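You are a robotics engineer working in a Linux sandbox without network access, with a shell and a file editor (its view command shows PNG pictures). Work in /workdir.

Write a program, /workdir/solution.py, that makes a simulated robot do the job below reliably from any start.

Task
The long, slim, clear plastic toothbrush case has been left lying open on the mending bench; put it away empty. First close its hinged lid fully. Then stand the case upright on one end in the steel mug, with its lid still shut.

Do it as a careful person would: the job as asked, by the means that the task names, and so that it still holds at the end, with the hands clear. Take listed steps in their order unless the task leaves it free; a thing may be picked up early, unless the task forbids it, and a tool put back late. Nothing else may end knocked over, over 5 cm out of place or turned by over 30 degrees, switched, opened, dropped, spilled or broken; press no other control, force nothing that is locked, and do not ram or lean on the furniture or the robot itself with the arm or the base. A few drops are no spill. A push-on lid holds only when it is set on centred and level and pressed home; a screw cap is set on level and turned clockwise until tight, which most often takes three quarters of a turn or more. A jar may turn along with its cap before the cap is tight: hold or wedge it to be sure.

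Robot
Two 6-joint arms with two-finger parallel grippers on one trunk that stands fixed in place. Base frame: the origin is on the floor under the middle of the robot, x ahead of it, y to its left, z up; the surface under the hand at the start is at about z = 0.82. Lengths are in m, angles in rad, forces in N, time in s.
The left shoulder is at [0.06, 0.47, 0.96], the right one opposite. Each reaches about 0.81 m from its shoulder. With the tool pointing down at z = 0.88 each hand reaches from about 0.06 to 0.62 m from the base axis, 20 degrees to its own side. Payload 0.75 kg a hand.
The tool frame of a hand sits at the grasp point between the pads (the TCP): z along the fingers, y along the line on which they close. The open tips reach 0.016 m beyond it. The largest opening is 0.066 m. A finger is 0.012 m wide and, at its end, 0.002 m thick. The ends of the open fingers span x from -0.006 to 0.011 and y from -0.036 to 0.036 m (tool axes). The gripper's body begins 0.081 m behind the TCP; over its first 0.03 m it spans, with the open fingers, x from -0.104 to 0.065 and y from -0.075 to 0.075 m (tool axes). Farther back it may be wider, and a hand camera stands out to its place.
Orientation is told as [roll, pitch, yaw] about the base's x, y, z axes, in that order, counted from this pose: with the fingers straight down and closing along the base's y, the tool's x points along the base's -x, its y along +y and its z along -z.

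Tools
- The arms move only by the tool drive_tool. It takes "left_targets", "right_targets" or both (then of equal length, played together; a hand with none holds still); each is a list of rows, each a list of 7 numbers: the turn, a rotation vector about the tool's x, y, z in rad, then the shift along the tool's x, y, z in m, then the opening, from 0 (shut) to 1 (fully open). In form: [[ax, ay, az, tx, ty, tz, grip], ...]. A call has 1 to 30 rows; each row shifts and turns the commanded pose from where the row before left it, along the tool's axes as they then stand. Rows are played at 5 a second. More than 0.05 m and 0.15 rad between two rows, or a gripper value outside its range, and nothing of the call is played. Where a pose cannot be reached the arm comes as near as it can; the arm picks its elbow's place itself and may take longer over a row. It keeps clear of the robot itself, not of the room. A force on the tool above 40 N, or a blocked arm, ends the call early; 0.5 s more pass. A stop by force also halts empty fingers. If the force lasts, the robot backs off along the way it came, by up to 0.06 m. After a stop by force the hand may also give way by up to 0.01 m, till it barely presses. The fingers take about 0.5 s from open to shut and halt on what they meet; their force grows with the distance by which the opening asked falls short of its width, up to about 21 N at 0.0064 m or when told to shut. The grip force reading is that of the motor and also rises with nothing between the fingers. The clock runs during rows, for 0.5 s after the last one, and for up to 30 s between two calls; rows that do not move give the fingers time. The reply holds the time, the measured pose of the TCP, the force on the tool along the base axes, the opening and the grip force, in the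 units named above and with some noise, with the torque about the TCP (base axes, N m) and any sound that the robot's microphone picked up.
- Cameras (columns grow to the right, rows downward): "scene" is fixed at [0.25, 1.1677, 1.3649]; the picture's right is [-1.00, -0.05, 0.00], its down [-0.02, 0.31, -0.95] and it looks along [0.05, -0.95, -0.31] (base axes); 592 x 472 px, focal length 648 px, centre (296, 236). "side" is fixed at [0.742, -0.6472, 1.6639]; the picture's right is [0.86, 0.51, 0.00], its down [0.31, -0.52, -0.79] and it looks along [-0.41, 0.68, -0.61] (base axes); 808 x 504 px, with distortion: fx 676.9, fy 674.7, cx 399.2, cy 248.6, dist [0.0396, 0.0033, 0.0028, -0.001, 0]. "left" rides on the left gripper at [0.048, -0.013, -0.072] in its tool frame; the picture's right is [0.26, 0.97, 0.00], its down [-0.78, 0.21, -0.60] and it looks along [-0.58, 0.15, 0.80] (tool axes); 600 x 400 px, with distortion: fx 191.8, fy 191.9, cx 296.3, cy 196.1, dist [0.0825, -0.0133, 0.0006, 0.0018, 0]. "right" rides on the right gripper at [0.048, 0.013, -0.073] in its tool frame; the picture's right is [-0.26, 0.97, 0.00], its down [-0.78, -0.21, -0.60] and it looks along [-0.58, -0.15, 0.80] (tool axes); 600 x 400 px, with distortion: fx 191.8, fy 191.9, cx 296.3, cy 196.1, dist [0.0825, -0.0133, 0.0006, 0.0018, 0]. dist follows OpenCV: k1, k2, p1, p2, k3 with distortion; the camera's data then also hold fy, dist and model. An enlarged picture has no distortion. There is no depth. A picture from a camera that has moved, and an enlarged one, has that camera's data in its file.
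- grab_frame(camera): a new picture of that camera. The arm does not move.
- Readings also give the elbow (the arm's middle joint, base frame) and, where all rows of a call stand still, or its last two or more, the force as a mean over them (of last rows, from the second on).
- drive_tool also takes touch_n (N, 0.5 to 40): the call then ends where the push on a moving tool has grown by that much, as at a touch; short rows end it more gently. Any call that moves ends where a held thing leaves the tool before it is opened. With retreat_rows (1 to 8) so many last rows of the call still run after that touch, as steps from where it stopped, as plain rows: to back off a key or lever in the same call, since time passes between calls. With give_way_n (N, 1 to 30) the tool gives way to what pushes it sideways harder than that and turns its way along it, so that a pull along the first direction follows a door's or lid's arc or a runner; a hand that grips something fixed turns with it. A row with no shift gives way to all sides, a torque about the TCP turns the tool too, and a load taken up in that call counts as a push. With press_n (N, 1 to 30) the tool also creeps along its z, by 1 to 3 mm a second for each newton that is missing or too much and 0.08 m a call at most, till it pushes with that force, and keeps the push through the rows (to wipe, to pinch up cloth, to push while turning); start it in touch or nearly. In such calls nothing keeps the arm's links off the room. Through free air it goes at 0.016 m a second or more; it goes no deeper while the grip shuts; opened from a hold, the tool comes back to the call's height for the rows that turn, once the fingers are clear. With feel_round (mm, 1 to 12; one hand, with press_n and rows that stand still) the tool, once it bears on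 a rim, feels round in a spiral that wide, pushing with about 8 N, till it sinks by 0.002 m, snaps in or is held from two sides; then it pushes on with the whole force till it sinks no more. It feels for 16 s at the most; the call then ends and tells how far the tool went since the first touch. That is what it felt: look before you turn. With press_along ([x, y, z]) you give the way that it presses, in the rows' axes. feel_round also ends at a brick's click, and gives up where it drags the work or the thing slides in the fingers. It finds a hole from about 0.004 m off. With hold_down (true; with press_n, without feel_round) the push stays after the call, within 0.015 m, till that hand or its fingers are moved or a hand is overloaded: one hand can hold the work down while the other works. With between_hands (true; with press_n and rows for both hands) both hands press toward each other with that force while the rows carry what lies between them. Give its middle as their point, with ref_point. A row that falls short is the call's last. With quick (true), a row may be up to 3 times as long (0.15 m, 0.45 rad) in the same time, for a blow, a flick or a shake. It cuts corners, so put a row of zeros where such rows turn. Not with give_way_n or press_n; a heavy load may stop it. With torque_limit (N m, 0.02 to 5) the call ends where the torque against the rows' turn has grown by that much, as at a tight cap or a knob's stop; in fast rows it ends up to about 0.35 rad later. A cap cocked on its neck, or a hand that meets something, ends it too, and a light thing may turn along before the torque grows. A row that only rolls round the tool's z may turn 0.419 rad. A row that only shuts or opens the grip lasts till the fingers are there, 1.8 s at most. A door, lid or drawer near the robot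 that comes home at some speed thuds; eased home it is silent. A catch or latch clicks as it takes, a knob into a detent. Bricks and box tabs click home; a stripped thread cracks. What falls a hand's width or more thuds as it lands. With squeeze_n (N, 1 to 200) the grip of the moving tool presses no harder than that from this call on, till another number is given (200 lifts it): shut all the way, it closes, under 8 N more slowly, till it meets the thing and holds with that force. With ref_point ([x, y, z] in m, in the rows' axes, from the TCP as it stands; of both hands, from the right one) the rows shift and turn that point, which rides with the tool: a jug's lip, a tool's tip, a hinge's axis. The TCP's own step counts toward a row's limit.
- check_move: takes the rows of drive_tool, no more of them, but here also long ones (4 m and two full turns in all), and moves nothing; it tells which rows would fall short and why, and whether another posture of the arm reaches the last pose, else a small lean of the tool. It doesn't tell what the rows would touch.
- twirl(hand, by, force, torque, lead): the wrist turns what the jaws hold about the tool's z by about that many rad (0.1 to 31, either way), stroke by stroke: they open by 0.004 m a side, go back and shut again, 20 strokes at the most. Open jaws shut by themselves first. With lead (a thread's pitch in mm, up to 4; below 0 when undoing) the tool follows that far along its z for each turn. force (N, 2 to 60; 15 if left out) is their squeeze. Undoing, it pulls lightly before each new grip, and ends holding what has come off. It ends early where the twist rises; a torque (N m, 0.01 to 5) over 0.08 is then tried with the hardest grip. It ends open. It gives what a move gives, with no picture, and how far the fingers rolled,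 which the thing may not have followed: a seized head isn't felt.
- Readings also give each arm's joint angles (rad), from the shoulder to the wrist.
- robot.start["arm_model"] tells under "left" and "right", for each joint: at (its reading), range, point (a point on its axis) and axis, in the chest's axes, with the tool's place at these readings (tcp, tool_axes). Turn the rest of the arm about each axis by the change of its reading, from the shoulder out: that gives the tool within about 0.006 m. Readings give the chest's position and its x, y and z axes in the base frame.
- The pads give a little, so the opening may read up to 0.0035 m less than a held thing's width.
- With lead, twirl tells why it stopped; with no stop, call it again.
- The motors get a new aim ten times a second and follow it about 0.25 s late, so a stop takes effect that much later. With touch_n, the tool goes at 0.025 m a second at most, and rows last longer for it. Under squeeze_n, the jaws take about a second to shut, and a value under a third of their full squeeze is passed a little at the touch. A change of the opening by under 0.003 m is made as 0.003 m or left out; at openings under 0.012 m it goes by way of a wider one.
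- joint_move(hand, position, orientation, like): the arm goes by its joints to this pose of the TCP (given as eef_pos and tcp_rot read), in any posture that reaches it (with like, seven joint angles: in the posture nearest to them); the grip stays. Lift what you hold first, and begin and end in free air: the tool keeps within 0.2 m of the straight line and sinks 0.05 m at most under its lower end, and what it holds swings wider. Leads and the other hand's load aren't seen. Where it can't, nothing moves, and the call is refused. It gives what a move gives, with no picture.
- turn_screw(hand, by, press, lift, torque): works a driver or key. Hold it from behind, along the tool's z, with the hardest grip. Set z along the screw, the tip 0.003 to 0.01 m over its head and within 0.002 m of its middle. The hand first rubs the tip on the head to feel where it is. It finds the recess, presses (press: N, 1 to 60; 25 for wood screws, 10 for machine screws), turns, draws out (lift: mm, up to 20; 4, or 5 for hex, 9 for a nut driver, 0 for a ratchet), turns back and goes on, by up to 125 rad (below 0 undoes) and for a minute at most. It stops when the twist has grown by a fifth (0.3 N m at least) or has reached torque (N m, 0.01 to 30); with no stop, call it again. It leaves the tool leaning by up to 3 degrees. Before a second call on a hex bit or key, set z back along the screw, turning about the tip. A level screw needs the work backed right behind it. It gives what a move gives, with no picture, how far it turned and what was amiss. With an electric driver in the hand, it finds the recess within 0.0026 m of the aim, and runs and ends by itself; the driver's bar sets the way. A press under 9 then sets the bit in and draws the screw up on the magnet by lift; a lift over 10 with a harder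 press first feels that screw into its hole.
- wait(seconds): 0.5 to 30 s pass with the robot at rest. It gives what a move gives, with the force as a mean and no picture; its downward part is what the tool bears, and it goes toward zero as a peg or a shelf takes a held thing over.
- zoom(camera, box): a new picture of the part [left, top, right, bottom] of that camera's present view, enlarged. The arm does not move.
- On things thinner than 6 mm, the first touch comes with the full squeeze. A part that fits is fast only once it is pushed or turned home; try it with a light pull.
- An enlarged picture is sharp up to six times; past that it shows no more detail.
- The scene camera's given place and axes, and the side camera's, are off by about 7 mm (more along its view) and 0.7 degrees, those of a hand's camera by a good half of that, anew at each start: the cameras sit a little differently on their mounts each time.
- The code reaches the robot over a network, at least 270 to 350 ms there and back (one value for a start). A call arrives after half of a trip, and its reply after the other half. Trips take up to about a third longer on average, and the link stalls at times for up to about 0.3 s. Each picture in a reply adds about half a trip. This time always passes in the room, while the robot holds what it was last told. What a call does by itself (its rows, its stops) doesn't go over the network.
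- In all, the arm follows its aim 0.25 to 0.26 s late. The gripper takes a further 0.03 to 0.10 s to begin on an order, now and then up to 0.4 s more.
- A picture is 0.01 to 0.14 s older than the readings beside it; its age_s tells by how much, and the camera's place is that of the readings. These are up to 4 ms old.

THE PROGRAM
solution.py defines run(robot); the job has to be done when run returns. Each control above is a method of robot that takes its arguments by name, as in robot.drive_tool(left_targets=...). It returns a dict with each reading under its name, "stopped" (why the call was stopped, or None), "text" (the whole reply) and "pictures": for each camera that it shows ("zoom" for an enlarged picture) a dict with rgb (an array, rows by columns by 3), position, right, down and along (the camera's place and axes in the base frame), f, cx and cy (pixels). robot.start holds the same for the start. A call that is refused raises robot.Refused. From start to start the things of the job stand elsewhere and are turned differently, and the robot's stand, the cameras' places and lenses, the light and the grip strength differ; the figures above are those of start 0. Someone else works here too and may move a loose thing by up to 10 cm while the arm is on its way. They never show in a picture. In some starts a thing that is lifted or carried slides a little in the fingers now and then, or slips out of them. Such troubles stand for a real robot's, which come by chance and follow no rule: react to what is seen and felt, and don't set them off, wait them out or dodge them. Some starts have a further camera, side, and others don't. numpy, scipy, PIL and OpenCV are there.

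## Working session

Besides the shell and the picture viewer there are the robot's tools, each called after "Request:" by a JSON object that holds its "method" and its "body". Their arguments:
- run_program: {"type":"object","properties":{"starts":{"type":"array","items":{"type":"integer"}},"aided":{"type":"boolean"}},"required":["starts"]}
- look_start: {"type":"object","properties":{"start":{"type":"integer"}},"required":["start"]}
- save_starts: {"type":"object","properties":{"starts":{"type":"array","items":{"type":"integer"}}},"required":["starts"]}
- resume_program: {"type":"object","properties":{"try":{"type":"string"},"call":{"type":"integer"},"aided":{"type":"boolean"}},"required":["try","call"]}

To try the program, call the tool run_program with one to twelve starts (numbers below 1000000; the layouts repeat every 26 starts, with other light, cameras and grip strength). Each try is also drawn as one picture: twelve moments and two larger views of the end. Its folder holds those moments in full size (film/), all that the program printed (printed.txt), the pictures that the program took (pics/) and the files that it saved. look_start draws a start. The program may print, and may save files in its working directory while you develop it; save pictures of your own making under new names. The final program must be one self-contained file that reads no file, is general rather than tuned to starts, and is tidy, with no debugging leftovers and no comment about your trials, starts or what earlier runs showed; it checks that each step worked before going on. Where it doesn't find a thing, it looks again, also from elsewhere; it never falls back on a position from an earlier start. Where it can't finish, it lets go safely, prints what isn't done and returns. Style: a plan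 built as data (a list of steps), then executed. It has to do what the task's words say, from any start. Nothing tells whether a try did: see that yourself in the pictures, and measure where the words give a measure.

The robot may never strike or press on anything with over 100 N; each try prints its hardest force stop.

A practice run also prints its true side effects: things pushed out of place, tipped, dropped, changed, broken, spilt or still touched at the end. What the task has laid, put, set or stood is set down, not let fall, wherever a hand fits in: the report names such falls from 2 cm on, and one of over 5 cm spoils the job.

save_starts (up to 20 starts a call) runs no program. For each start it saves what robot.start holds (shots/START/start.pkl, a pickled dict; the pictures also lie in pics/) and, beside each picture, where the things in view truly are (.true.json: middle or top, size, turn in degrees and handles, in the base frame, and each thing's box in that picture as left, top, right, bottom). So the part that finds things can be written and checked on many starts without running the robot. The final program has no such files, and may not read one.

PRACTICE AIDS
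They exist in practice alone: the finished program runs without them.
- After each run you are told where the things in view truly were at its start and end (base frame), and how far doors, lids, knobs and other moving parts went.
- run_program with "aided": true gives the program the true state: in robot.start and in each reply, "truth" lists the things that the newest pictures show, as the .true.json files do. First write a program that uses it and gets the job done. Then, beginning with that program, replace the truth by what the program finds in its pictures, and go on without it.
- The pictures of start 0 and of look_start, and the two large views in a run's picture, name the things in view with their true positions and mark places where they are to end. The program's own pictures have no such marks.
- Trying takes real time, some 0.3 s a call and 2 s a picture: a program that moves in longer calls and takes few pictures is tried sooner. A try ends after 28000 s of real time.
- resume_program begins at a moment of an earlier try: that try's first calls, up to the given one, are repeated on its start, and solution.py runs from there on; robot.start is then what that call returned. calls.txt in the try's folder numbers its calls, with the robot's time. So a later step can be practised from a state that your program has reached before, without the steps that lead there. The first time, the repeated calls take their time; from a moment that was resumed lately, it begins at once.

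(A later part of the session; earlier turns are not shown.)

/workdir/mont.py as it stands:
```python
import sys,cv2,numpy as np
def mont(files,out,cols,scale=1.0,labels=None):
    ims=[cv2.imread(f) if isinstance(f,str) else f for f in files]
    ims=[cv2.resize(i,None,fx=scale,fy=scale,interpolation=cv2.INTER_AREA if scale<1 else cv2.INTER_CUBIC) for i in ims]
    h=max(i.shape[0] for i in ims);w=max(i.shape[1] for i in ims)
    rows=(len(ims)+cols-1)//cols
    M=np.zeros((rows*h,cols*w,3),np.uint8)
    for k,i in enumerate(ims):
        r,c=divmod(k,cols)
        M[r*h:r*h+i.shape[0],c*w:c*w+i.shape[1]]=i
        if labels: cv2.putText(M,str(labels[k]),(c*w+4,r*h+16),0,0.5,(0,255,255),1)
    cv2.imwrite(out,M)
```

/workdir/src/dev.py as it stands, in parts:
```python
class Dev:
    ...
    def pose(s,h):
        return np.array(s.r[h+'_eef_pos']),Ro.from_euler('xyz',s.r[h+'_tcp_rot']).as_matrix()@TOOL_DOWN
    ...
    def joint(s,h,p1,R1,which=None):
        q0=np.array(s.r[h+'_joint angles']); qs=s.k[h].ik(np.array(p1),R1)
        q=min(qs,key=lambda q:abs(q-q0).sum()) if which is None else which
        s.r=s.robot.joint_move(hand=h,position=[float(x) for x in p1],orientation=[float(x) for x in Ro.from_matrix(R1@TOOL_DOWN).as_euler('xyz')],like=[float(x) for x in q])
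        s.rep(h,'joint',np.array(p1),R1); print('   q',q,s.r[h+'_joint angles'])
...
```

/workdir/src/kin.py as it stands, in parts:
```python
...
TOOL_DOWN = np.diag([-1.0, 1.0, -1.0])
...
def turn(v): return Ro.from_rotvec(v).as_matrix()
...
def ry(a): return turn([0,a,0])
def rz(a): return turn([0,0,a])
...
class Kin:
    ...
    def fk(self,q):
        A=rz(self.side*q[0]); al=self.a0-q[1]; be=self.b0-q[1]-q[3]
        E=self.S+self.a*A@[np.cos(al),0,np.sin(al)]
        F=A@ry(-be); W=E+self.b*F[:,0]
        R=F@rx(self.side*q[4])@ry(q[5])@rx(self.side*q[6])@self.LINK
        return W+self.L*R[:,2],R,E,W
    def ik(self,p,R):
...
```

Request:
{"method": "run_program", "body": {"starts": [11], "aided": true}}

```text
start 11: the program ran to its end; ended at 55 s after 37 calls; force stops 0; side effects: none; picture: runs/005_start11/film.png
truly, at the start (base frame, m): travel case lid middle [0.36, -0.266, 0.856], turned to 110.0 degrees (shut 0.0, open 110.0); toothbrush travel case middle [0.392, -0.259, 0.831], turned 103.0 degrees; steel mug middle [0.356, 0.066, 0.864], turned -85.0 degrees; toothbrush middle [0.42, -0.492, 0.828], turned 90.0 degrees; ultrasonic start button middle [0.582, -0.47, 0.873], slid to -0.0 (shut 0.0, open 0.003); thread spool middle [0.575, 0.47, 0.845], turned 90.0 degrees; thread spool middle [0.575, 0.42, 0.845], turned 90.0 degrees; thimble middle [0.563, -0.32, 0.831], turned 90.0 degrees; water jug middle [0.613, -0.601, 0.885], turned -110.0 degrees; ultrasonic bath middle [0.655, -0.42, 0.878], turned -90.0 degrees; cloth-wrapped button blank middle [0.585, 0.532, 0.828], turned 90.0 degrees; brass button middle [0.59, -0.3, 0.824], turned 90.0 degrees; spare bobbin middle [0.572, 0.35, 0.826], turned 90.0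 degrees; cloth-wrapped button blank middle [0.585, 0.568, 0.828], turned 90.0 degrees; stitch length dial middle [0.684, -0.175, 1.053], turned to 60.0 degrees (shut 0.0, open 180.0)
truly, at the end (base frame, m): travel case lid middle [0.382, -0.257, 0.854], turned to 8.6 degrees (shut 0.0, open 110.0); toothbrush travel case middle [0.384, -0.257, 0.831], turned 101.0 degrees; steel mug middle [0.356, 0.066, 0.864], turned -85.0 degrees; thimble middle [0.563, -0.32, 0.831], turned 90.0 degrees; brass button middle [0.59, -0.3, 0.824], turned 90.0 degrees; notions tray middle [0.595, -0.18, 0.83], turned -90.0 degrees; coat button middle [0.63, -0.275, 0.822], turned 90.0 degrees; toothbrush middle [0.42, -0.492, 0.828], turned 90.0 degrees; ultrasonic start button middle [0.582, -0.47, 0.873], slid to -0.0 (shut 0.0, open 0.003); sewing machine power switch middle [0.687, -0.168, 0.92], slid to 0.0 (shut 0.0, open 0.014); stitch length dial middle [0.684, -0.175, 1.053], turned to 60.0 degrees (shut 0.0, open 180.0); ultrasonic bath middle [0.655, -0.42, 0.878], turned -90.0 degrees; striped hem sample middle [0.603, -0.023, 0.821], its own corners [[0.57, 0.047, 0.822], [0.561, -0.082, 0.822], [0.634, -0.093, 0.821], [0.643, 0.037, 0.821]], 100% lying open; sewing hand wheel middle [0.765, -0.249, 1.035], turned to -0.0 degrees (shut 0.0, open 360.0); water jug middle [0.613, -0.601, 0.885], turned -110.0 degrees; sewing machine middle [0.755, -0.03, 0.968], turned -90.0 degrees
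truly, parts that move: travel case lid turns from 0 (shut) to 110 (open) degrees: 110 at the start, 8.6 to 110 on the way, 8.6 at the end; ultrasonic start button slides from 0 (shut) to 3 (open) mm: -0 at the start, -0 to -0 on the way, -0 at the end; stitch length dial turns from 0 (shut) to 180 (open) degrees: 60 at the start, 60 to 60 on the way, 60 at the end; sewing machine power switch slides from 0 (shut) to 14 (open) mm: 0 at the start, 0 to 0 on the way, 0 at the end; sewing hand wheel turns from 0 (shut) to 360 (open) degrees: -0 at the start, -0 to -0 on the way, -0 at the end
ne t 30.5 p [ 0.4023 -0.2517  0.9084] err [1.2 0.7 8.4] [ 0.6 -0.9  0.2] F [7.2, 5.1, 3.0] w 0.0 20.5 | case [0.403, -0.252, 0.831] 103.0 0 lid 51.0 None []
line t 34.1 p [ 0.4028 -0.2525  0.8974] err [ 1.7 -0.1  7.4] [ 0.4 -1.1  0.3] F [1.3, 1.3, 6.3] w 0.0 20.5 | case [0.403, -0.252, 0.831] 103.0 0 lid 51.0 None []
line t 36.4 p [ 0.4007 -0.2525  0.8818] err [-4.2 -0.9 -3.2] [-0.2  0.7 -0.3] F [-9.9, -5.1, 0.9] w 0.0 20.6 | case [0.395, -0.254, 0.839] 103.0 31 lid 12.3 None []
line t 38.3 p [ 0.4078 -0.2508  0.8792] err [-1.  -0.1 -0.8] [-0.3  0.3 -0. ] F [-11.9, -6.8, 1.3] w 0.0 20.0 | case [0.397, -0.253, 0.837] 103.0 22 lid 11.1 None []
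line t 39.8 p [ 0.4123 -0.2499  0.8754] err [0.5 0.1 0.4] [ 0.1 -0.3 -0.1] F [-9.6, -6.7, 3.0] w 0.0 20.1 | case [0.399, -0.253, 0.836] 103.0 17 lid 11.1 None []
line t 41.2 p [ 0.4127 -0.2497  0.8704] err [-0.   0.1 -0.6] [ 0.   0.  -0.2] F [-13.9, -7.4, 0.4] w 0.0 20.2 | case [0.392, -0.255, 0.831] 101.0 0 lid 10.8 None []
line t 42.5 p [ 0.4142 -0.2493  0.8693] err [1.5 0.5 1.3] [ 0.3 -0.2  0.4] F [-6.4, -3.9, 4.5] w 0.0 20.9 | case [0.392, -0.255, 0.831] 101.0 0 lid 10.8 None []
push t 44.4 p [ 0.4157 -0.2491  0.8666] err None None F [-4.2, -1.3, 5.5] w 0.0 20.2 | case [0.392, -0.255, 0.831] 101.0 0 lid 10.8 None []
push t 45.7 p [ 0.417  -0.2484  0.8629] err None None F [1.2, 0.3, 5.1] w 0.0 21.0 | case [0.392, -0.255, 0.831] 101.0 0 lid 10.8 None []
push t 47.0 p [ 0.4177 -0.2478  0.8596] err None None F [2.6, 2.0, 6.3] w 0.0 20.6 | case [0.392, -0.255, 0.831] 101.0 0 lid 10.8 None []
push t 48.2 p [ 0.4175 -0.2483  0.8559] err None None F [2.4, 2.5, 5.8] w 0.0 20.4 | case [0.392, -0.255, 0.831] 101.0 0 lid 10.8 None []
push t 49.5 p [ 0.418  -0.2479  0.8521] err None None F [3.1, 1.9, 6.2] w 0.0 19.9 | case [0.392, -0.255, 0.831] 101.0 0 lid 10.6 None []
push t 50.8 p [ 0.4176 -0.248   0.848 ] err None None F [3.4, 1.8, 6.3] w 0.0 20.4 | case [0.39, -0.255, 0.831] 101.0 0 lid 9.7 None []
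line t 53.5 p [ 0.4073 -0.2529  0.9402] err [ -3.5  -2.7 -19.8] [-1.3  2.  -0.1] F [0.3, -0.7, -8.8] w 0.0 20.8 | case [0.384, -0.257, 0.831] 101.0 0 lid 8.6 None []
{'name': 'toothbrush travel case', 'centre': [0.384, -0.257, 0.831], 'size': [0.194, 0.036, 0.022], 'yaw': 101.0, 'tilt': 0, 'foot_top_z': [0.82, 0.842]} {'name': 'travel case lid', 'centre': [0.382, -0.257, 0.854], 'handles': [[0.4, -0.254, 0.854]], 'moves': 'turns', 'axis': [0.2, -0.98, 0.0], 'pivot': [0.366, -0.261, 0.842], 'now': 8.6, 'shut_open': [0.0, 110.0]}
```

```bash
cd /workdir; head -20 runs/005_start11/printed.txt | cut -c1-220; python3 -c "
from mont import mont
import glob
f=sorted(glob.glob('runs/005_start11/pics/*zoom.png'))
mont(f[:6],'v/a.png',3,0.75,[x[-12:] for x in f])
"
```

```text
joint t 2.2 p [ 0.3386 -0.2727  0.9297] err [ 0.5 -1.3  1.3] [-0.1  0.2 -0.7] F [1.5, 1.4, 8.0] w 0.0659 0.0 | case [0.392, -0.259, 0.831] 103.0 0 lid 110.0 None []
   q [ 0.7137 -0.1323  0.      2.2232 -0.236   0.7537 -0.9356] [0.71, -0.133, 0.0, 2.218, -0.236, 0.763, -0.929]
line t 3.8 p [ 0.338  -0.2711  0.9274] err [-0.1  0.3 -1. ] [0.1 0.  0.3] F [1.6, 0.6, 7.2] w 0.046 0.1 | case [0.392, -0.259, 0.831] 103.0 0 lid 110.0 None []
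line t 5.3 p [ 0.3567 -0.2658  0.8726] err [-1.4  1.   0.5] [-0.2 -0.2  0.7] F [1.0, 2.3, 7.0] w 0.046 0.0 | case [0.392, -0.259, 0.831] 103.0 0 lid 110.0 None []
line t 6.7 p [ 0.3576 -0.2681  0.8691] err [-0.5 -1.3 -3. ] [-0.2  0.4  0. ] F [-3.1, -2.4, 4.5] w 0.046 0.0 | case [0.392, -0.259, 0.831] 103.0 0 lid 110.0 None []
line t 8.8 p [ 0.3574 -0.2682  0.8689] err [-0.7 -1.4 -3.2] [-0.   0.5 -0.2] F [-0.3, 1.8, 0.9] w 0.009 26.0 | case [0.396, -0.258, 0.838] 102.0 11 lid 108.0 None []
100 t 11.2 p [ 0.3612 -0.2659  0.8731] err [-2.2 -0.3  0.6] [ 0.1 -0.5  0. ] F [-10.8, -6.8, -0.3] w 0.009 26.1 | case [0.395, -0.256, 0.836] 103.0 2 lid 108.1 None []
90 t 12.9 p [ 0.3696 -0.2638  0.8746] err [0.5 0.5 0.6] [ 0.   0.  -0.2] F [-12.6, -7.6, -0.4] w 0.009 25.7 | case [0.397, -0.255, 0.833] 103.0 5 lid 104.6 None []
80 t 14.6 p [ 0.3745 -0.2633  0.8743] err [-0.4 -0.4 -0.1] [-0.2 -0.2 -0.1] F [-13.9, -7.8, -0.8] w 0.0078 25.7 | case [0.397, -0.255, 0.834] 103.0 9 lid 99.7 None []
70 t 16.3 p [ 0.3816 -0.2607  0.874 ] err [0.8 0.9 0.2] [-0.1  0.2 -0. ] F [-14.8, -7.4, 0.9] w 0.0078 26.2 | case [0.4, -0.253, 0.834] 103.0 6 lid 86.2 None []
60 t 18.0 p [ 0.3868 -0.2604  0.8727] err [ 0.4 -0.1  0.5] [ 0.  -0.2  0.3] F [-16.5, -8.3, 0.7] w 0.0078 25.9 | case [0.401, -0.253, 0.833] 104.0 3 lid 73.8 None []
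50 t 19.8 p [ 0.3918 -0.2587  0.8699] err [0.1 0.4 0.3] [-0.1 -0.   0.1] F [-18.8, -8.5, 3.6] w 0.0078 25.5 | case [0.402, -0.252, 0.832] 103.0 1 lid 60.6 None []
40 t 21.4 p [ 0.3962 -0.2573  0.8673] err [-0.2  0.7  1.2] [-0.1 -0.1 -0.3] F [-21.2, -8.2, 5.4] w 0.0078 26.0 | case [0.403, -0.252, 0.832] 104.0 0 lid 51.1 None []
line t 23.2 p [ 0.3979 -0.2587  0.8647] err [ 1.5 -0.7 -3.4] [ 0.   0.4 -0.1] F [-20.1, -10.1, 2.2] w 0.0226 0.1 | case [0.403, -0.252, 0.831] 103.0 0 lid 51.0 None []
line t 24.7 p [ 0.4224 -0.2513  0.8912] err [-11.3  -1.9  -9. ] [0.5 0.  0.3] F [-25.5, -12.6, 0.5] w 0.0226 0.0 | case [0.403, -0.252, 0.831] 103.0 0 lid 51.0 None ['right hand out of reach, approached as far as the arm
line t 29.2 p [ 0.403  -0.2523  0.9292] err [  0.   -0.3 -10.8] [-1.   1.2 -0.4] F [15.1, 10.1, -0.5] w 0.0 20.6 | case [0.403, -0.252, 0.831] 103.0 0 lid 51.0 None []
line t 30.5 p [ 0.4023 -0.2517  0.9084] err [1.2 0.7 8.4] [ 0.6 -0.9  0.2] F [7.2, 5.1, 3.0] w 0.0 20.5 | case [0.403, -0.252, 0.831] 103.0 0 lid 51.0 None []
line t 34.1 p [ 0.4028 -0.2525  0.8974] err [ 1.7 -0.1  7.4] [ 0.4 -1.1  0.3] F [1.3, 1.3, 6.3] w 0.0 20.5 | case [0.403, -0.252, 0.831] 103.0 0 lid 51.0 None []
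line t 36.4 p [ 0.4007 -0.2525  0.8818] err [-4.2 -0.9 -3.2] [-0.2  0.7 -0.3] F [-9.9, -5.1, 0.9] w 0.0 20.6 | case [0.395, -0.254, 0.839] 103.0 31 lid 12.3 None []
line t 38.3 p [ 0.4078 -0.2508  0.8792] err [-1.  -0.1 -0.8] [-0.3  0.3 -0. ] F [-11.9, -6.8, 1.3] w 0.0 20.0 | case [0.397, -0.253, 0.837] 103.0 22 lid 11.1 None []
```

View /workdir/v/a.png

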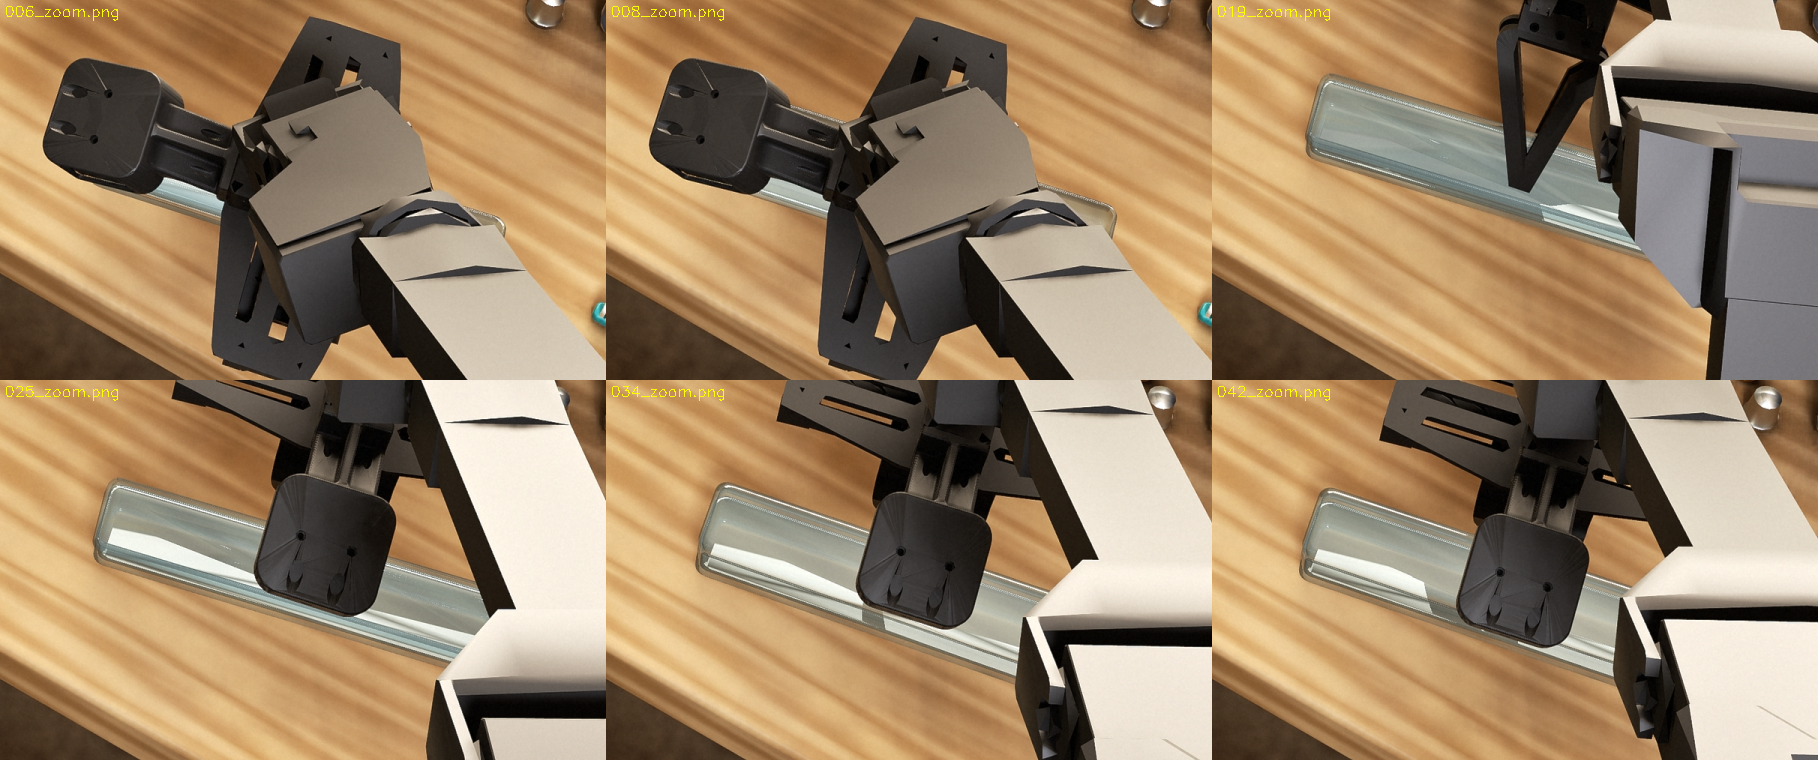

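```bash
cd /workdir; cat > src/e1.py <<'E'
def run(robot):
    d=Dev(robot);rng=np.random.default_rng(1);out=[]
    for h,sg in(('right',-1),('left',1)):
        k=d.k[h]
        p0=np.array([0.36,sg*0.3,1.0]);R0=rz(-sg*0.5)@ry(-0.4)@TOOL_DOWN
        d.joint(h,p0,R0);p,R=p0,R0
        q=k.ik(p,R)[0]
        for i in range(22):
            sc=[1,1,0.3][i%3]
            if sc==1: p1=p0+rng.uniform(-1,1,3)*[0.06,0.1,0.05];R1=turn(rng.uniform(-.35,.35,3))@R0
            else: p1=p+rng.uniform(-1,1,3)*0.015;R1=turn(rng.uniform(-.04,.04,3))@R
            rv=Ro.from_matrix(R.T@R1).as_rotvec()
            n=int(max(1,np.ceil(np.linalg.norm(p1-p)/0.025),np.ceil(np.linalg.norm(rv)/0.1)))
            rows=[[float(x) for x in [*(rv/n),*((R@turn(rv*i/n)).T@(p1-p)/n),1]] for i in range(n)]
            if i%2: rows+=[[0,0,0,0,0,0,1]]*2
            qb=np.array(d.r[h+'_joint angles'])
            d.r=robot.drive_tool(**{h+'_targets':rows}); p,R=p1,R1
            q=min(k.ik(p,R),key=lambda x:abs(x-qb).sum());qm=np.array(d.r[h+'_joint angles'])
            out.append((h,q,qb,qm,d.r[h+'_contact_force'],d.r[h+'_torque'],p,R,d.pose(h),'reach' in d.r['text']))
    pickle.dump(out,open('id.pkl','wb'))
E
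cat src/kin.py src/dev.py src/e1.py > solution.py
```

```text
(no output)
```

Request:
{"method": "run_program", "body": {"starts": [11,8], "aided": true}}

```text
start 11: the program ran to its end; ended at 87 s after 46 calls; force stops 0; side effects: none; picture: runs/006_start11/film.png
truly, at the start (base frame, m): travel case lid middle [0.36, -0.266, 0.856], turned to 110.0 degrees (shut 0.0, open 110.0); toothbrush travel case middle [0.392, -0.259, 0.831], turned 103.0 degrees; steel mug middle [0.356, 0.066, 0.864], turned -85.0 degrees; toothbrush middle [0.42, -0.492, 0.828], turned 90.0 degrees; ultrasonic start button middle [0.582, -0.47, 0.873], slid to -0.0 (shut 0.0, open 0.003); thread spool middle [0.575, 0.47, 0.845], turned 90.0 degrees; thread spool middle [0.575, 0.42, 0.845], turned 90.0 degrees; thimble middle [0.563, -0.32, 0.831], turned 90.0 degrees; water jug middle [0.613, -0.601, 0.885], turned -110.0 degrees; ultrasonic bath middle [0.655, -0.42, 0.878], turned -90.0 degrees; cloth-wrapped button blank middle [0.585, 0.532, 0.828], turned 90.0 degrees; brass button middle [0.59, -0.3, 0.824], turned 90.0 degrees; spare bobbin middle [0.572, 0.35, 0.826], turned 90.0 degrees; cloth-wrapped button blank middle [0.585, 0.568, 0.828], turned 90.0 degrees; stitch length dial middle [0.684, -0.175, 1.053], turned to 60.0 degrees (shut 0.0, open 180.0)
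truly, at the end (base frame, m): travel case lid middle [0.36, -0.266, 0.856], turned to 110.0 degrees (shut 0.0, open 110.0); toothbrush travel case middle [0.392, -0.259, 0.831], turned 103.0 degrees; steel mug middle [0.356, 0.066, 0.864], turned -85.0 degrees; toothbrush middle [0.42, -0.492, 0.828], turned 90.0 degrees; thimble middle [0.563, -0.32, 0.831], turned 90.0 degrees; bobbin middle [0.575, 0.31, 0.826], turned 90.0 degrees; spare bobbin middle [0.572, 0.35, 0.826], turned 90.0 degrees; ultrasonic start button middle [0.582, -0.47, 0.873], slid to -0.0 (shut 0.0, open 0.003); brass button middle [0.59, -0.3, 0.824], turned 90.0 degrees; thread spool middle [0.575, 0.42, 0.845], turned 90.0 degrees; denim patch middle [0.604, 0.177, 0.821], its own corners [[0.558, 0.239, 0.821], [0.563, 0.119, 0.822], [0.647, 0.116, 0.821], [0.642, 0.236, 0.821]], 100% lying open; thread spool middle [0.575, 0.47, 0.845], turned 90.0 degrees; bobbin winder switch middle [0.642, 0.387, 0.872], slid to 0.0 (shut 0.0, open 0.014); coat button middle [0.63, -0.275, 0.822], turned 90.0 degrees; notions tray middle [0.595, -0.18, 0.83], turned -90.0 degrees; ultrasonic bath middle [0.655, -0.42, 0.878], turned -90.0 degrees
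truly, parts that move: travel case lid turns from 0 (shut) to 110 (open) degrees: 110 at the start, 110 to 110 on the way, 110 at the end; ultrasonic start button slides from 0 (shut) to 3 (open) mm: -0 at the start, -0 to -0 on the way, -0 at the end; stitch length dial turns from 0 (shut) to 180 (open) degrees: 60 at the start, 60 to 60 on the way, 60 at the end; sewing machine power switch slides from 0 (shut) to 14 (open) mm: 0 at the start, 0 to 0 on the way, 0 at the end; sewing hand wheel turns from 0 (shut) to 360 (open) degrees: -0 at the start, -0 to -0 on the way, -0 at the end; bobbin winder switch slides from 0 (shut) to 14 (open) mm: 0 at the start, 0 to 0 on the way, 0 at the end; winder chuck turns from 0 (shut) to 360 (open) degrees: 0 at the start, 0 to 0 on the way, 0 at the end; thread tension dial turns from 0 (shut) to 180 (open) degrees: 90 at the start, 90 to 90 on the way, 90 at the end
joint t 2.1 p [ 0.3617 -0.3007  0.991 ] err [ 1.7 -0.7 -9. ] [-1.   1.7 -0.4] F [13.1, 7.4, 3.8] w 0.0659 0.0 | case [0.392, -0.259, 0.831] 103.0 0 lid 110.0 None []
   q [ 0.5201 -0.2674  0.      2.1119 -0.01    0.8974  0.0247] [0.517, -0.236, 0.0, 2.103, -0.01, 0.909, 0.026]
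joint t 45.6 p [0.3598 0.3008 1.0001] err [-0.2  0.8  0.1] [0.1 0.1 0.1] F [2.2, 0.3, 8.2] w 0.0659 0.0 | case [0.392, -0.259, 0.831] 103.0 0 lid 110.0 None []
   q [ 0.5201 -0.2671  0.      2.1117 -0.01    0.8971  0.0247] [0.518, -0.269, 0.0, 2.112, -0.01, 0.902, 0.024]

start 8: the program ran to its end; ended at 83 s after 46 calls; force stops 0; side effects: none; picture: runs/006_start8/film.png
truly, at the start (base frame, m): travel case lid middle [0.417, -0.33, 0.856], turned to 110.0 degrees (shut 0.0, open 110.0); toothbrush travel case middle [0.439, -0.306, 0.831], turned 138.0 degrees; steel mug middle [0.464, 0.059, 0.864], turned 169.0 degrees; thread spool middle [0.625, 0.47, 0.845], turned 90.0 degrees; thread spool middle [0.625, 0.42, 0.845], turned 90.0 degrees; toothbrush middle [0.47, -0.542, 0.828], turned 90.0 degrees; cloth-wrapped button blank middle [0.635, 0.532, 0.828], turned 90.0 degrees; cloth-wrapped button blank middle [0.635, 0.568, 0.828], turned 90.0 degrees; bobbin winder switch middle [0.692, 0.387, 0.872], slid to 0.0 (shut 0.0, open 0.014); thimble middle [0.613, -0.32, 0.831], turned 90.0 degrees; cloth-wrapped button blank middle [0.67, 0.532, 0.828], turned 90.0 degrees; ultrasonic start button middle [0.632, -0.47, 0.873], slid to -0.0 (shut 0.0, open 0.003); blanks tray middle [0.67, 0.55, 0.827], turned 0.0 degrees; cloth-wrapped button blank middle [0.67, 0.568, 0.828], turned 90.0 degrees; press ram middle [0.705, 0.69, 0.95], slid to -0.0 (shut 0.0, open 0.058); brass button middle [0.64, -0.3, 0.824], turned 90.0 degrees
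truly, at the end (base frame, m): travel case lid middle [0.417, -0.33, 0.856], turned to 110.0 degrees (shut 0.0, open 110.0); toothbrush travel case middle [0.439, -0.306, 0.831], turned 138.0 degrees; steel mug middle [0.464, 0.059, 0.864], turned 169.0 degrees; toothbrush middle [0.47, -0.542, 0.828], turned 90.0 degrees; thimble middle [0.613, -0.32, 0.831], turned 90.0 degrees; ultrasonic start button middle [0.632, -0.47, 0.873], slid to -0.0 (shut 0.0, open 0.003); thread spool middle [0.625, 0.42, 0.845], turned 90.0 degrees; brass button middle [0.64, -0.3, 0.824], turned 90.0 degrees; denim patch middle [0.654, 0.177, 0.821], its own corners [[0.608, 0.239, 0.821], [0.613, 0.119, 0.822], [0.697, 0.116, 0.821], [0.692, 0.236, 0.821]], 100% lying open; thread spool middle [0.625, 0.47, 0.845], turned 90.0 degrees; bobbin winder switch middle [0.692, 0.387, 0.872], slid to 0.0 (shut 0.0, open 0.014); notions tray middle [0.645, -0.18, 0.83], turned -90.0 degrees; coat button middle [0.68, -0.275, 0.822], turned 90.0 degrees; ultrasonic bath middle [0.705, -0.42, 0.878], turned -90.0 degrees; cloth-wrapped button blank middle [0.635, 0.532, 0.828], turned 90.0 degrees; water jug middle [0.663, -0.601, 0.885], turned -110.0 degrees
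truly, parts that move: travel case lid turns from 0 (shut) to 110 (open) degrees: 110 at the start, 110 to 110 on the way, 110 at the end; bobbin winder switch slides from 0 (shut) to 14 (open) mm: 0 at the start, 0 to 0 on the way, 0 at the end; ultrasonic start button slides from 0 (shut) to 3 (open) mm: -0 at the start, -0 to -0 on the way, -0 at the end; press ram slides from 0 (shut) to 58 (open) mm: -0 at the start, -0 to -0 on the way, -0 at the end; sewing machine power switch slides from 0 (shut) to 14 (open) mm: 0 at the start, 0 to 0 on the way, 0 at the end; stitch length dial turns from 0 (shut) to 180 (open) degrees: 60 at the start, 60 to 60 on the way, 60 at the end; winder chuck turns from 0 (shut) to 360 (open) degrees: 0 at the start, 0 to 0 on the way, 0 at the end; thread tension dial turns from 0 (shut) to 180 (open) degrees: 90 at the start, 90 to 90 on the way, 90 at the end
joint t 1.8 p [ 0.3606 -0.3009  0.9909] err [ 0.6 -0.9 -9.1] [-0.7  1.5 -0.5] F [12.3, 5.0, 2.2] w 0.0661 0.1 | case [0.439, -0.306, 0.831] 138.0 0 lid 110.0 None []
   q [ 0.5206 -0.2675  0.      2.112  -0.0103  0.8974  0.0254] [0.517, -0.241, 0.0, 2.112, -0.009, 0.902, 0.03]
joint t 43.2 p [0.361  0.3016 0.9913] err [ 1.   1.6 -8.7] [0.7 1.7 0.2] F [11.6, -5.6, 3.1] w 0.0661 0.0 | case [0.439, -0.306, 0.831] 138.0 0 lid 110.0 None []
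   q [ 0.5199 -0.2678  0.      2.1123 -0.0099  0.8971  0.0246] [0.511, -0.241, 0.0, 2.11, -0.003, 0.904, 0.016]
```

```bash
cd /workdir; cat > t.py <<'E'
exec(open('src/kin.py').read())
np.set_printoptions(precision=0,suppress=True,linewidth=200)
for f in ['runs/006_start11/id.pkl','runs/006_start8/id.pkl']:
  D=pickle.load(open(f,'rb'))
  for o in D[:22] if '11' in f else D[22:]:
    h,q,qb,qm,F,T,p,R,(pm,Rm),reach=o
    J=[0,1,3,4,5,6]
    print(h[0],'dq',1000*(qm-qb)[J],'cmd-q',1000*(q-qm)[J],'err',1000*(pm-p),F,reach)
E
python3 t.py
```

```text
r dq [ 172.   68.  143.   94. -529.  194.] cmd-q [  8.   2.   5.  -2. -16.  11.] err [ 1. -3.  1.] [1.3, 0.4, 7.4] False
r dq [-164.  168. -461. -281.  910. -211.] cmd-q [ -0.  -3. -10.  -5.  -2.  -3.] err [-3. -0. -5.] [-12.4, -6.6, -6.4] False
r dq [ 32.   2.  20. -26. -33.  49.] cmd-q [  7. -13.   4.  -5.  -6.  10.] err [ 1. -1. -4.] [5.4, 3.0, 5.8] False
r dq [-131. -407.  340.  237. -163. -498.] cmd-q [ -3. -26.   4.   4.  -6.  -6.] err [ 1.  1. -7.] [11.7, 5.7, 4.9] False
r dq [ 174.  293. -140. -201. -357.  262.] cmd-q [  6.   3. -17.  -6.  -6.   6.] err [-4. -5. -7.] [-9.9, -7.4, -3.1] False
r dq [ -50.    2.    0.   94.  -11. -134.] cmd-q [ -1. -26.  -1.  -0.  -2.   1.] err [  1.   0. -11.] [8.5, 6.3, 0.6] False
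r dq [ 188. -127.   84. -104.  443.  326.] cmd-q [  5. -25.  -4.   0.  10.   5.] err [ 2. -0. -8.] [11.5, 8.2, 1.1] False
r dq [-460.  -51.  -40.  379. -110. -477.] cmd-q [  1. -21. -17.   1.   0.   6.] err [ -2.  -1. -13.] [-0.9, 0.9, -8.1] False
r dq [ 27. -33.   7.  10.  -7.   7.] cmd-q [  4. -30.   3.   6.  -8.   0.] err [ 2. -1. -9.] [13.2, 3.0, 5.4] False
r dq [-289.  -32.   42.  241.  266.  -33.] cmd-q [ -2. -22.  -2.   8.   6.   4.] err [ 2. -1. -7.] [12.9, 2.1, 2.0] False
r dq [  36.    0.   35. -124. -100.  150.] cmd-q [  1. -16.   2.  -0.  -8.   8.] err [ 0. -0. -4.] [8.5, -1.0, 5.6] False
r dq [ -7. -43.  24.  37.  -3.  -7.] cmd-q [ -0. -25.  -0.   1.  -0.   2.] err [ 2. -0. -7.] [12.8, 1.4, 2.9] False
r dq [ 447.  373. -358. -498.    7.   55.] cmd-q [  2.   3. -18.  -2.   5.  -8.] err [-3. -2. -5.] [-11.8, -7.2, -6.3] False
r dq [ 201.  161. -226.    5.  117.  694.] cmd-q [  4.  -5. -12.   1.  -2.   5.] err [-1. -3. -5.] [-4.4, -5.0, -0.6] False
r dq [-19.   0. -28. -21.  35.  -7.] cmd-q [ -4.  -3. -17.  -3.   2.  -4.] err [-3. -0. -6.] [-13.3, -9.4, -7.1] False
r dq [-131. -367.  635. -340. -466. -125.] cmd-q [ -1. -30.   5.  -0.  -8.   5.] err [ 0.  0. -9.] [12.6, 6.5, 1.6] False
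r dq [  38.  -85.   40.  658.  -37. -175.] cmd-q [  2. -25.   3.  14.  -7.  -8.] err [ 1. -2. -8.] [11.2, 6.8, 3.0] False
r dq [  0.   3. -45.  -7.  30.  24.] cmd-q [  5.   4. -16.  -7.  -0.  12.] err [-3. -3. -5.] [-8.7, -6.8, -5.0] False
r dq [-152.  152.  -46. -440. -145. -275.] cmd-q [ -1.   4. -12. -13. -11.  10.] err [-6. -1. -4.] [-9.9, -3.4, 0.7] False
r dq [-179.  -17.  -50.  372.  262. -100.] cmd-q [  0. -28. -15.  -1.  -1.   7.] err [ -3.  -1. -14.] [0.7, 1.9, -9.7] False
r dq [ 33.   0. -32. -24.  17.  60.] cmd-q [  9. -18. -16.  -7.   2.  10.] err [ -3.  -3. -11.] [-3.3, -2.1, -8.4] False
r dq [ 230. -321.  363. -253. -229.  225.] cmd-q [  5. -24.   1.  -2.  -3.   6.] err [ 0. -1. -6.] [12.4, 4.7, 3.0] False
l dq [ -94.  138. -267. -196.  271.  214.] cmd-q [ -3.   1. -19.  -8.   9.   3.] err [-4. -1. -6.] [-11.1, 4.2, -6.5] False
l dq [  30.  -94.  436.  337. -655. -661.] cmd-q [ -2. -27.   4.   8.  -6. -11.] err [-0.  0. -9.] [10.6, -6.0, 1.3] False
l dq [-28.   0.  13.  37.   0. -94.] cmd-q [ -4. -23.   4.   3.  -6.  -4.] err [-0. -1. -7.] [9.6, -6.7, 2.3] False
l dq [ 298.  150. -239. -836.  323. 1218.] cmd-q [  2.  -3. -16.   1.   1.  -6.] err [-3.  3. -6.] [-7.7, 9.3, -2.8] False
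l dq [173. -93.  76. 157. 234. 197.] cmd-q [  5. -27.  -2.   2.  11.   4.] err [ 2.  0. -9.] [9.9, -9.1, -0.8] False
l dq [-14. -10.   7.   5.   2.  23.] cmd-q [ -2. -24.  -3.  -4.   1.   1.] err [-1. -0. -9.] [8.2, -10.8, 1.2] False
l dq [ -808.  -288.    60.   806.    89. -1491.] cmd-q [-13. -16. -20.  10.  11.  -9.] err [ -2.  -1. -11.] [-1.3, -0.2, -8.0] False
l dq [ 340.  361. -137.  -78.  -63.  278.] cmd-q [  6.   2. -13.  -2.  -8.   2.] err [-4.  3. -3.] [-10.7, 6.6, -1.6] False
l dq [ 25.  23.  -1. -42. -44.  12.] cmd-q [  3.   1. -10.  -7. -14.   7.] err [-5.  2. -2.] [-8.5, 5.5, -1.4] False
l dq [ 106.  147. -485. -178.  251.  422.] cmd-q [  3.  -4. -18.  -6.   8.   5.] err [-1.  1. -7.] [-12.3, 8.6, -6.9] False
l dq [-178. -447.  827.   94. -678. -364.] cmd-q [-13. -29.  10.  16.  -8. -19.] err [ 0. -2. -6.] [10.6, -6.4, 1.4] False
l dq [ 25. -25.  10.   2.  22.  40.] cmd-q [  8. -26.   5.  -8.   1.  16.] err [ 2.  1. -6.] [10.7, -3.4, -2.1] False
l dq [-227.  288. -501.  272.  524. -395.] cmd-q [ -3.   5. -19.   2.   8.  -3.] err [-4.  0. -5.] [-12.3, 0.4, -5.1] False
l dq [ 260. -403.  369. -543. -105.  604.] cmd-q [ -2. -14.  -3.  -6.   5.   2.] err [-0. -1. -5.] [9.0, -2.3, 0.9] False
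l dq [ 92. -42.  15. -57.  30. 149.] cmd-q [  9. -15.  -1. -11.   7.   7.] err [ 1. -0. -4.] [10.3, -3.7, 2.9] False
l dq [ 168.  154.   67.  -21. -379. -131.] cmd-q [ 2.  2.  0. -4. -8. -6.] err [-0.  1.  1.] [0.5, 1.2, 7.2] False
l dq [ 262.  194. -194. -143.  197.  916.] cmd-q [  5.  -1. -14.  -9.   3.   6.] err [-2.  4. -5.] [-5.1, 10.0, -4.5] False
l dq [ -68.   10.  -42.   61.   28. -155.] cmd-q [  1.   2. -14. -10.   5.   6.] err [-3.  2. -4.] [-7.7, 8.4, -5.5] False
l dq [ -88. -133.  223.   12. -281. -507.] cmd-q [ -6. -25.   9.   0. -15.  -4.] err [-1. -1. -6.] [7.3, -10.6, 1.2] False
l dq [ -36.  180. -469.  297.  452. -375.] cmd-q [ -3.   2. -14.   3.   6.   1.] err [-2.  1. -4.] [-9.3, 7.7, -6.9] False
l dq [ -2.  -2.  58.  -4. -64. -28.] cmd-q [ -4. -27.   3.  -3.  -9.  -6.] err [-1. -2. -9.] [10.5, -10.7, 2.6] False
l dq [   7. -151.  232. -270. -114.  103.] cmd-q [  7. -28.   7. -13. -10.  13.] err [ 1.  0. -8.] [10.2, -8.5, 3.8] False
```

```bash
cd /workdir; cat > t.py <<'E'
exec(open('src/kin.py').read())
np.set_printoptions(precision=4,suppress=True,linewidth=200)
st=pickle.load(open(f'shots/11/start.pkl','rb'))
K={h:Kin(st['arm_model'][h],np.array(st['chest position'])) for h in('left','right')}
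def jac(k,q):
    p,R,_,_=k.fk(q);J=[]
    for i in range(7):
        d=np.zeros(7);d[i]=1e-5;p1,R1,_,_=k.fk(q+d);J.append(np.r_[p1-p,Ro.from_matrix(R1@R.T).as_rotvec()]/1e-5)
    return np.array(J)
for f in ['runs/006_start11/id.pkl','runs/006_start8/id.pkl']:
  D=pickle.load(open(f,'rb'))
  for hh in('left','right'):
    X=[];Y=[];S=[];G=[]
    for h,q,qb,qm,F,T,p,R,(pm,Rm),reach in D:
        if h!=hh: continue
        X.append(jac(K[h],qm)@np.r_[F,T]);Y.append(q-qm);S.append(qm-qb);G.append(jac(K[h],qm)[:,2])
    X,Y,S,G=map(np.array,(X,Y,S,G))
    for j in[0,1,3,4,5,6]:
        A=np.c_[X[:,j],np.ones(len(X))];c=np.linalg.lstsq(A,Y[:,j],rcond=None)[0]
        m=abs(S[:,j])>0.02
        B=np.c_[np.sign(S[m,j]),np.ones(m.sum())];e=np.linalg.lstsq(B,Y[m,j],rcond=None)[0]
        print(hh,j,'k',round(-1/c[0],1),'bias',c[1].round(4),'res',np.std(Y[:,j]-A@c).round(4),'| band,bias',e,np.std(Y[m,j]-B@e).round(4),'Gz',G[:,j].mean().round(3))
E
python3 t.py
```

```text
left 0 k 471.9 bias 0.0011 res 0.0051 | band,bias [0.0047 0.0003] 0.0033 Gz 0.0
left 1 k -170.0 bias -0.0147 res 0.012 | band,bias [ 0.0122 -0.0113] 0.004 Gz -0.331
left 3 k 462.6 bias -0.006 res 0.0027 | band,bias [ 0.0094 -0.0079] 0.0053 Gz -0.337
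left 4 k 664.1 bias -0.0008 res 0.0062 | band,bias [ 0.0044 -0.0001] 0.0049 Gz -0.015
left 5 k -985.9 bias 0.0 res 0.0057 | band,bias [ 0.0054 -0.0003] 0.0036 Gz -0.05
left 6 k 335.6 bias 0.0007 res 0.0076 | band,bias [0.005  0.0003] 0.006 Gz -0.0
right 0 k 747.4 bias 0.0019 res 0.0035 | band,bias [0.0029 0.002 ] 0.0019 Gz -0.0
right 1 k -3254.9 bias -0.0147 res 0.0124 | band,bias [ 0.013  -0.0122] 0.0031 Gz -0.342
right 3 k 504.5 bias -0.0066 res 0.003 | band,bias [ 0.0083 -0.0066] 0.0027 Gz -0.342
right 4 k -8514.4 bias -0.0009 res 0.0056 | band,bias [ 0.0036 -0.0004] 0.0045 Gz -0.002
right 5 k -5835.1 bias -0.0027 res 0.0059 | band,bias [ 0.0045 -0.0026] 0.0042 Gz -0.051
right 6 k 53.9 bias 0.0037 res 0.006 | band,bias [0.0023 0.0042] 0.0057 Gz 0.0
left 0 k 304.9 bias 0.0002 res 0.0054 | band,bias [ 0.0045 -0.0009] 0.004 Gz 0.0
left 1 k -136.1 bias -0.0151 res 0.011 | band,bias [ 0.0118 -0.0112] 0.0043 Gz -0.331
left 3 k 452.4 bias -0.0057 res 0.0041 | band,bias [ 0.0084 -0.0075] 0.0065 Gz -0.337
left 4 k -4105.5 bias -0.0021 res 0.0071 | band,bias [ 0.0053 -0.0011] 0.0055 Gz -0.015
left 5 k -1205.7 bias -0.0003 res 0.0078 | band,bias [ 0.0072 -0.0009] 0.0043 Gz -0.05
left 6 k 248.5 bias 0.0002 res 0.0079 | band,bias [ 0.0052 -0.0003] 0.006 Gz 0.0
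right 0 k 295.6 bias 0.0029 res 0.0048 | band,bias [0.0047 0.0029] 0.0026 Gz -0.0
right 1 k -4314.7 bias -0.0152 res 0.0117 | band,bias [ 0.0119 -0.0126] 0.0041 Gz -0.342
right 3 k 504.7 bias -0.0051 res 0.0039 | band,bias [ 0.0078 -0.0052] 0.0037 Gz -0.342
right 4 k -207.0 bias -0.003 res 0.0049 | band,bias [ 0.0041 -0.0024] 0.0034 Gz -0.001
right 5 k -2162.7 bias -0.0026 res 0.0068 | band,bias [ 0.0057 -0.0022] 0.0051 Gz -0.051
right 6 k 17.4 bias 0.0059 res 0.0059 | band,bias [0.0045 0.0059] 0.0053 Gz 0.0
```

```bash
cd /workdir; cat > t.py <<'E'
exec(open('src/kin.py').read())
np.set_printoptions(precision=4,suppress=True,linewidth=200)
st=pickle.load(open(f'shots/11/start.pkl','rb'))
K={h:Kin(st['arm_model'][h],np.array(st['chest position'])) for h in('left','right')}
# offset vs direction, and vs previous offset, with the gravity lever
for j in [1,3]:
  A=[];Y=[]
  for f in ['runs/006_start11/id.pkl','runs/006_start8/id.pkl']:
    for h,q,qb,qm,F,T,p,R,(pm,Rm),reach in pickle.load(open(f,'rb')):
        if abs(qm[j]-qb[j])<0.03: continue
        k=K[h];pp,RR,E,W=k.fk(qm);rad=rz(k.side*qm[0])[:,0]
        lever=((W-(k.S if j==1 else E))@rad)
        s=np.sign(qm[j]-qb[j]);A.append([s,1,lever,s*lever]);Y.append(q[j]-qm[j])
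  A,Y=np.array(A),np.array(Y);c=np.linalg.lstsq(A,Y,rcond=None)[0];print(j,c,np.std(Y-A@c),A[:,2].min(),A[:,2].max())
E
python3 t.py
```

```text
1 [ 0.0078  0.0057 -0.0663  0.0251] 0.0034410844870829843 0.1899945016638868 0.39731384635331884
3 [ 0.0285  0.031  -0.1331 -0.0722] 0.004697933100552536 0.26108011244117857 0.2987824096451768
```

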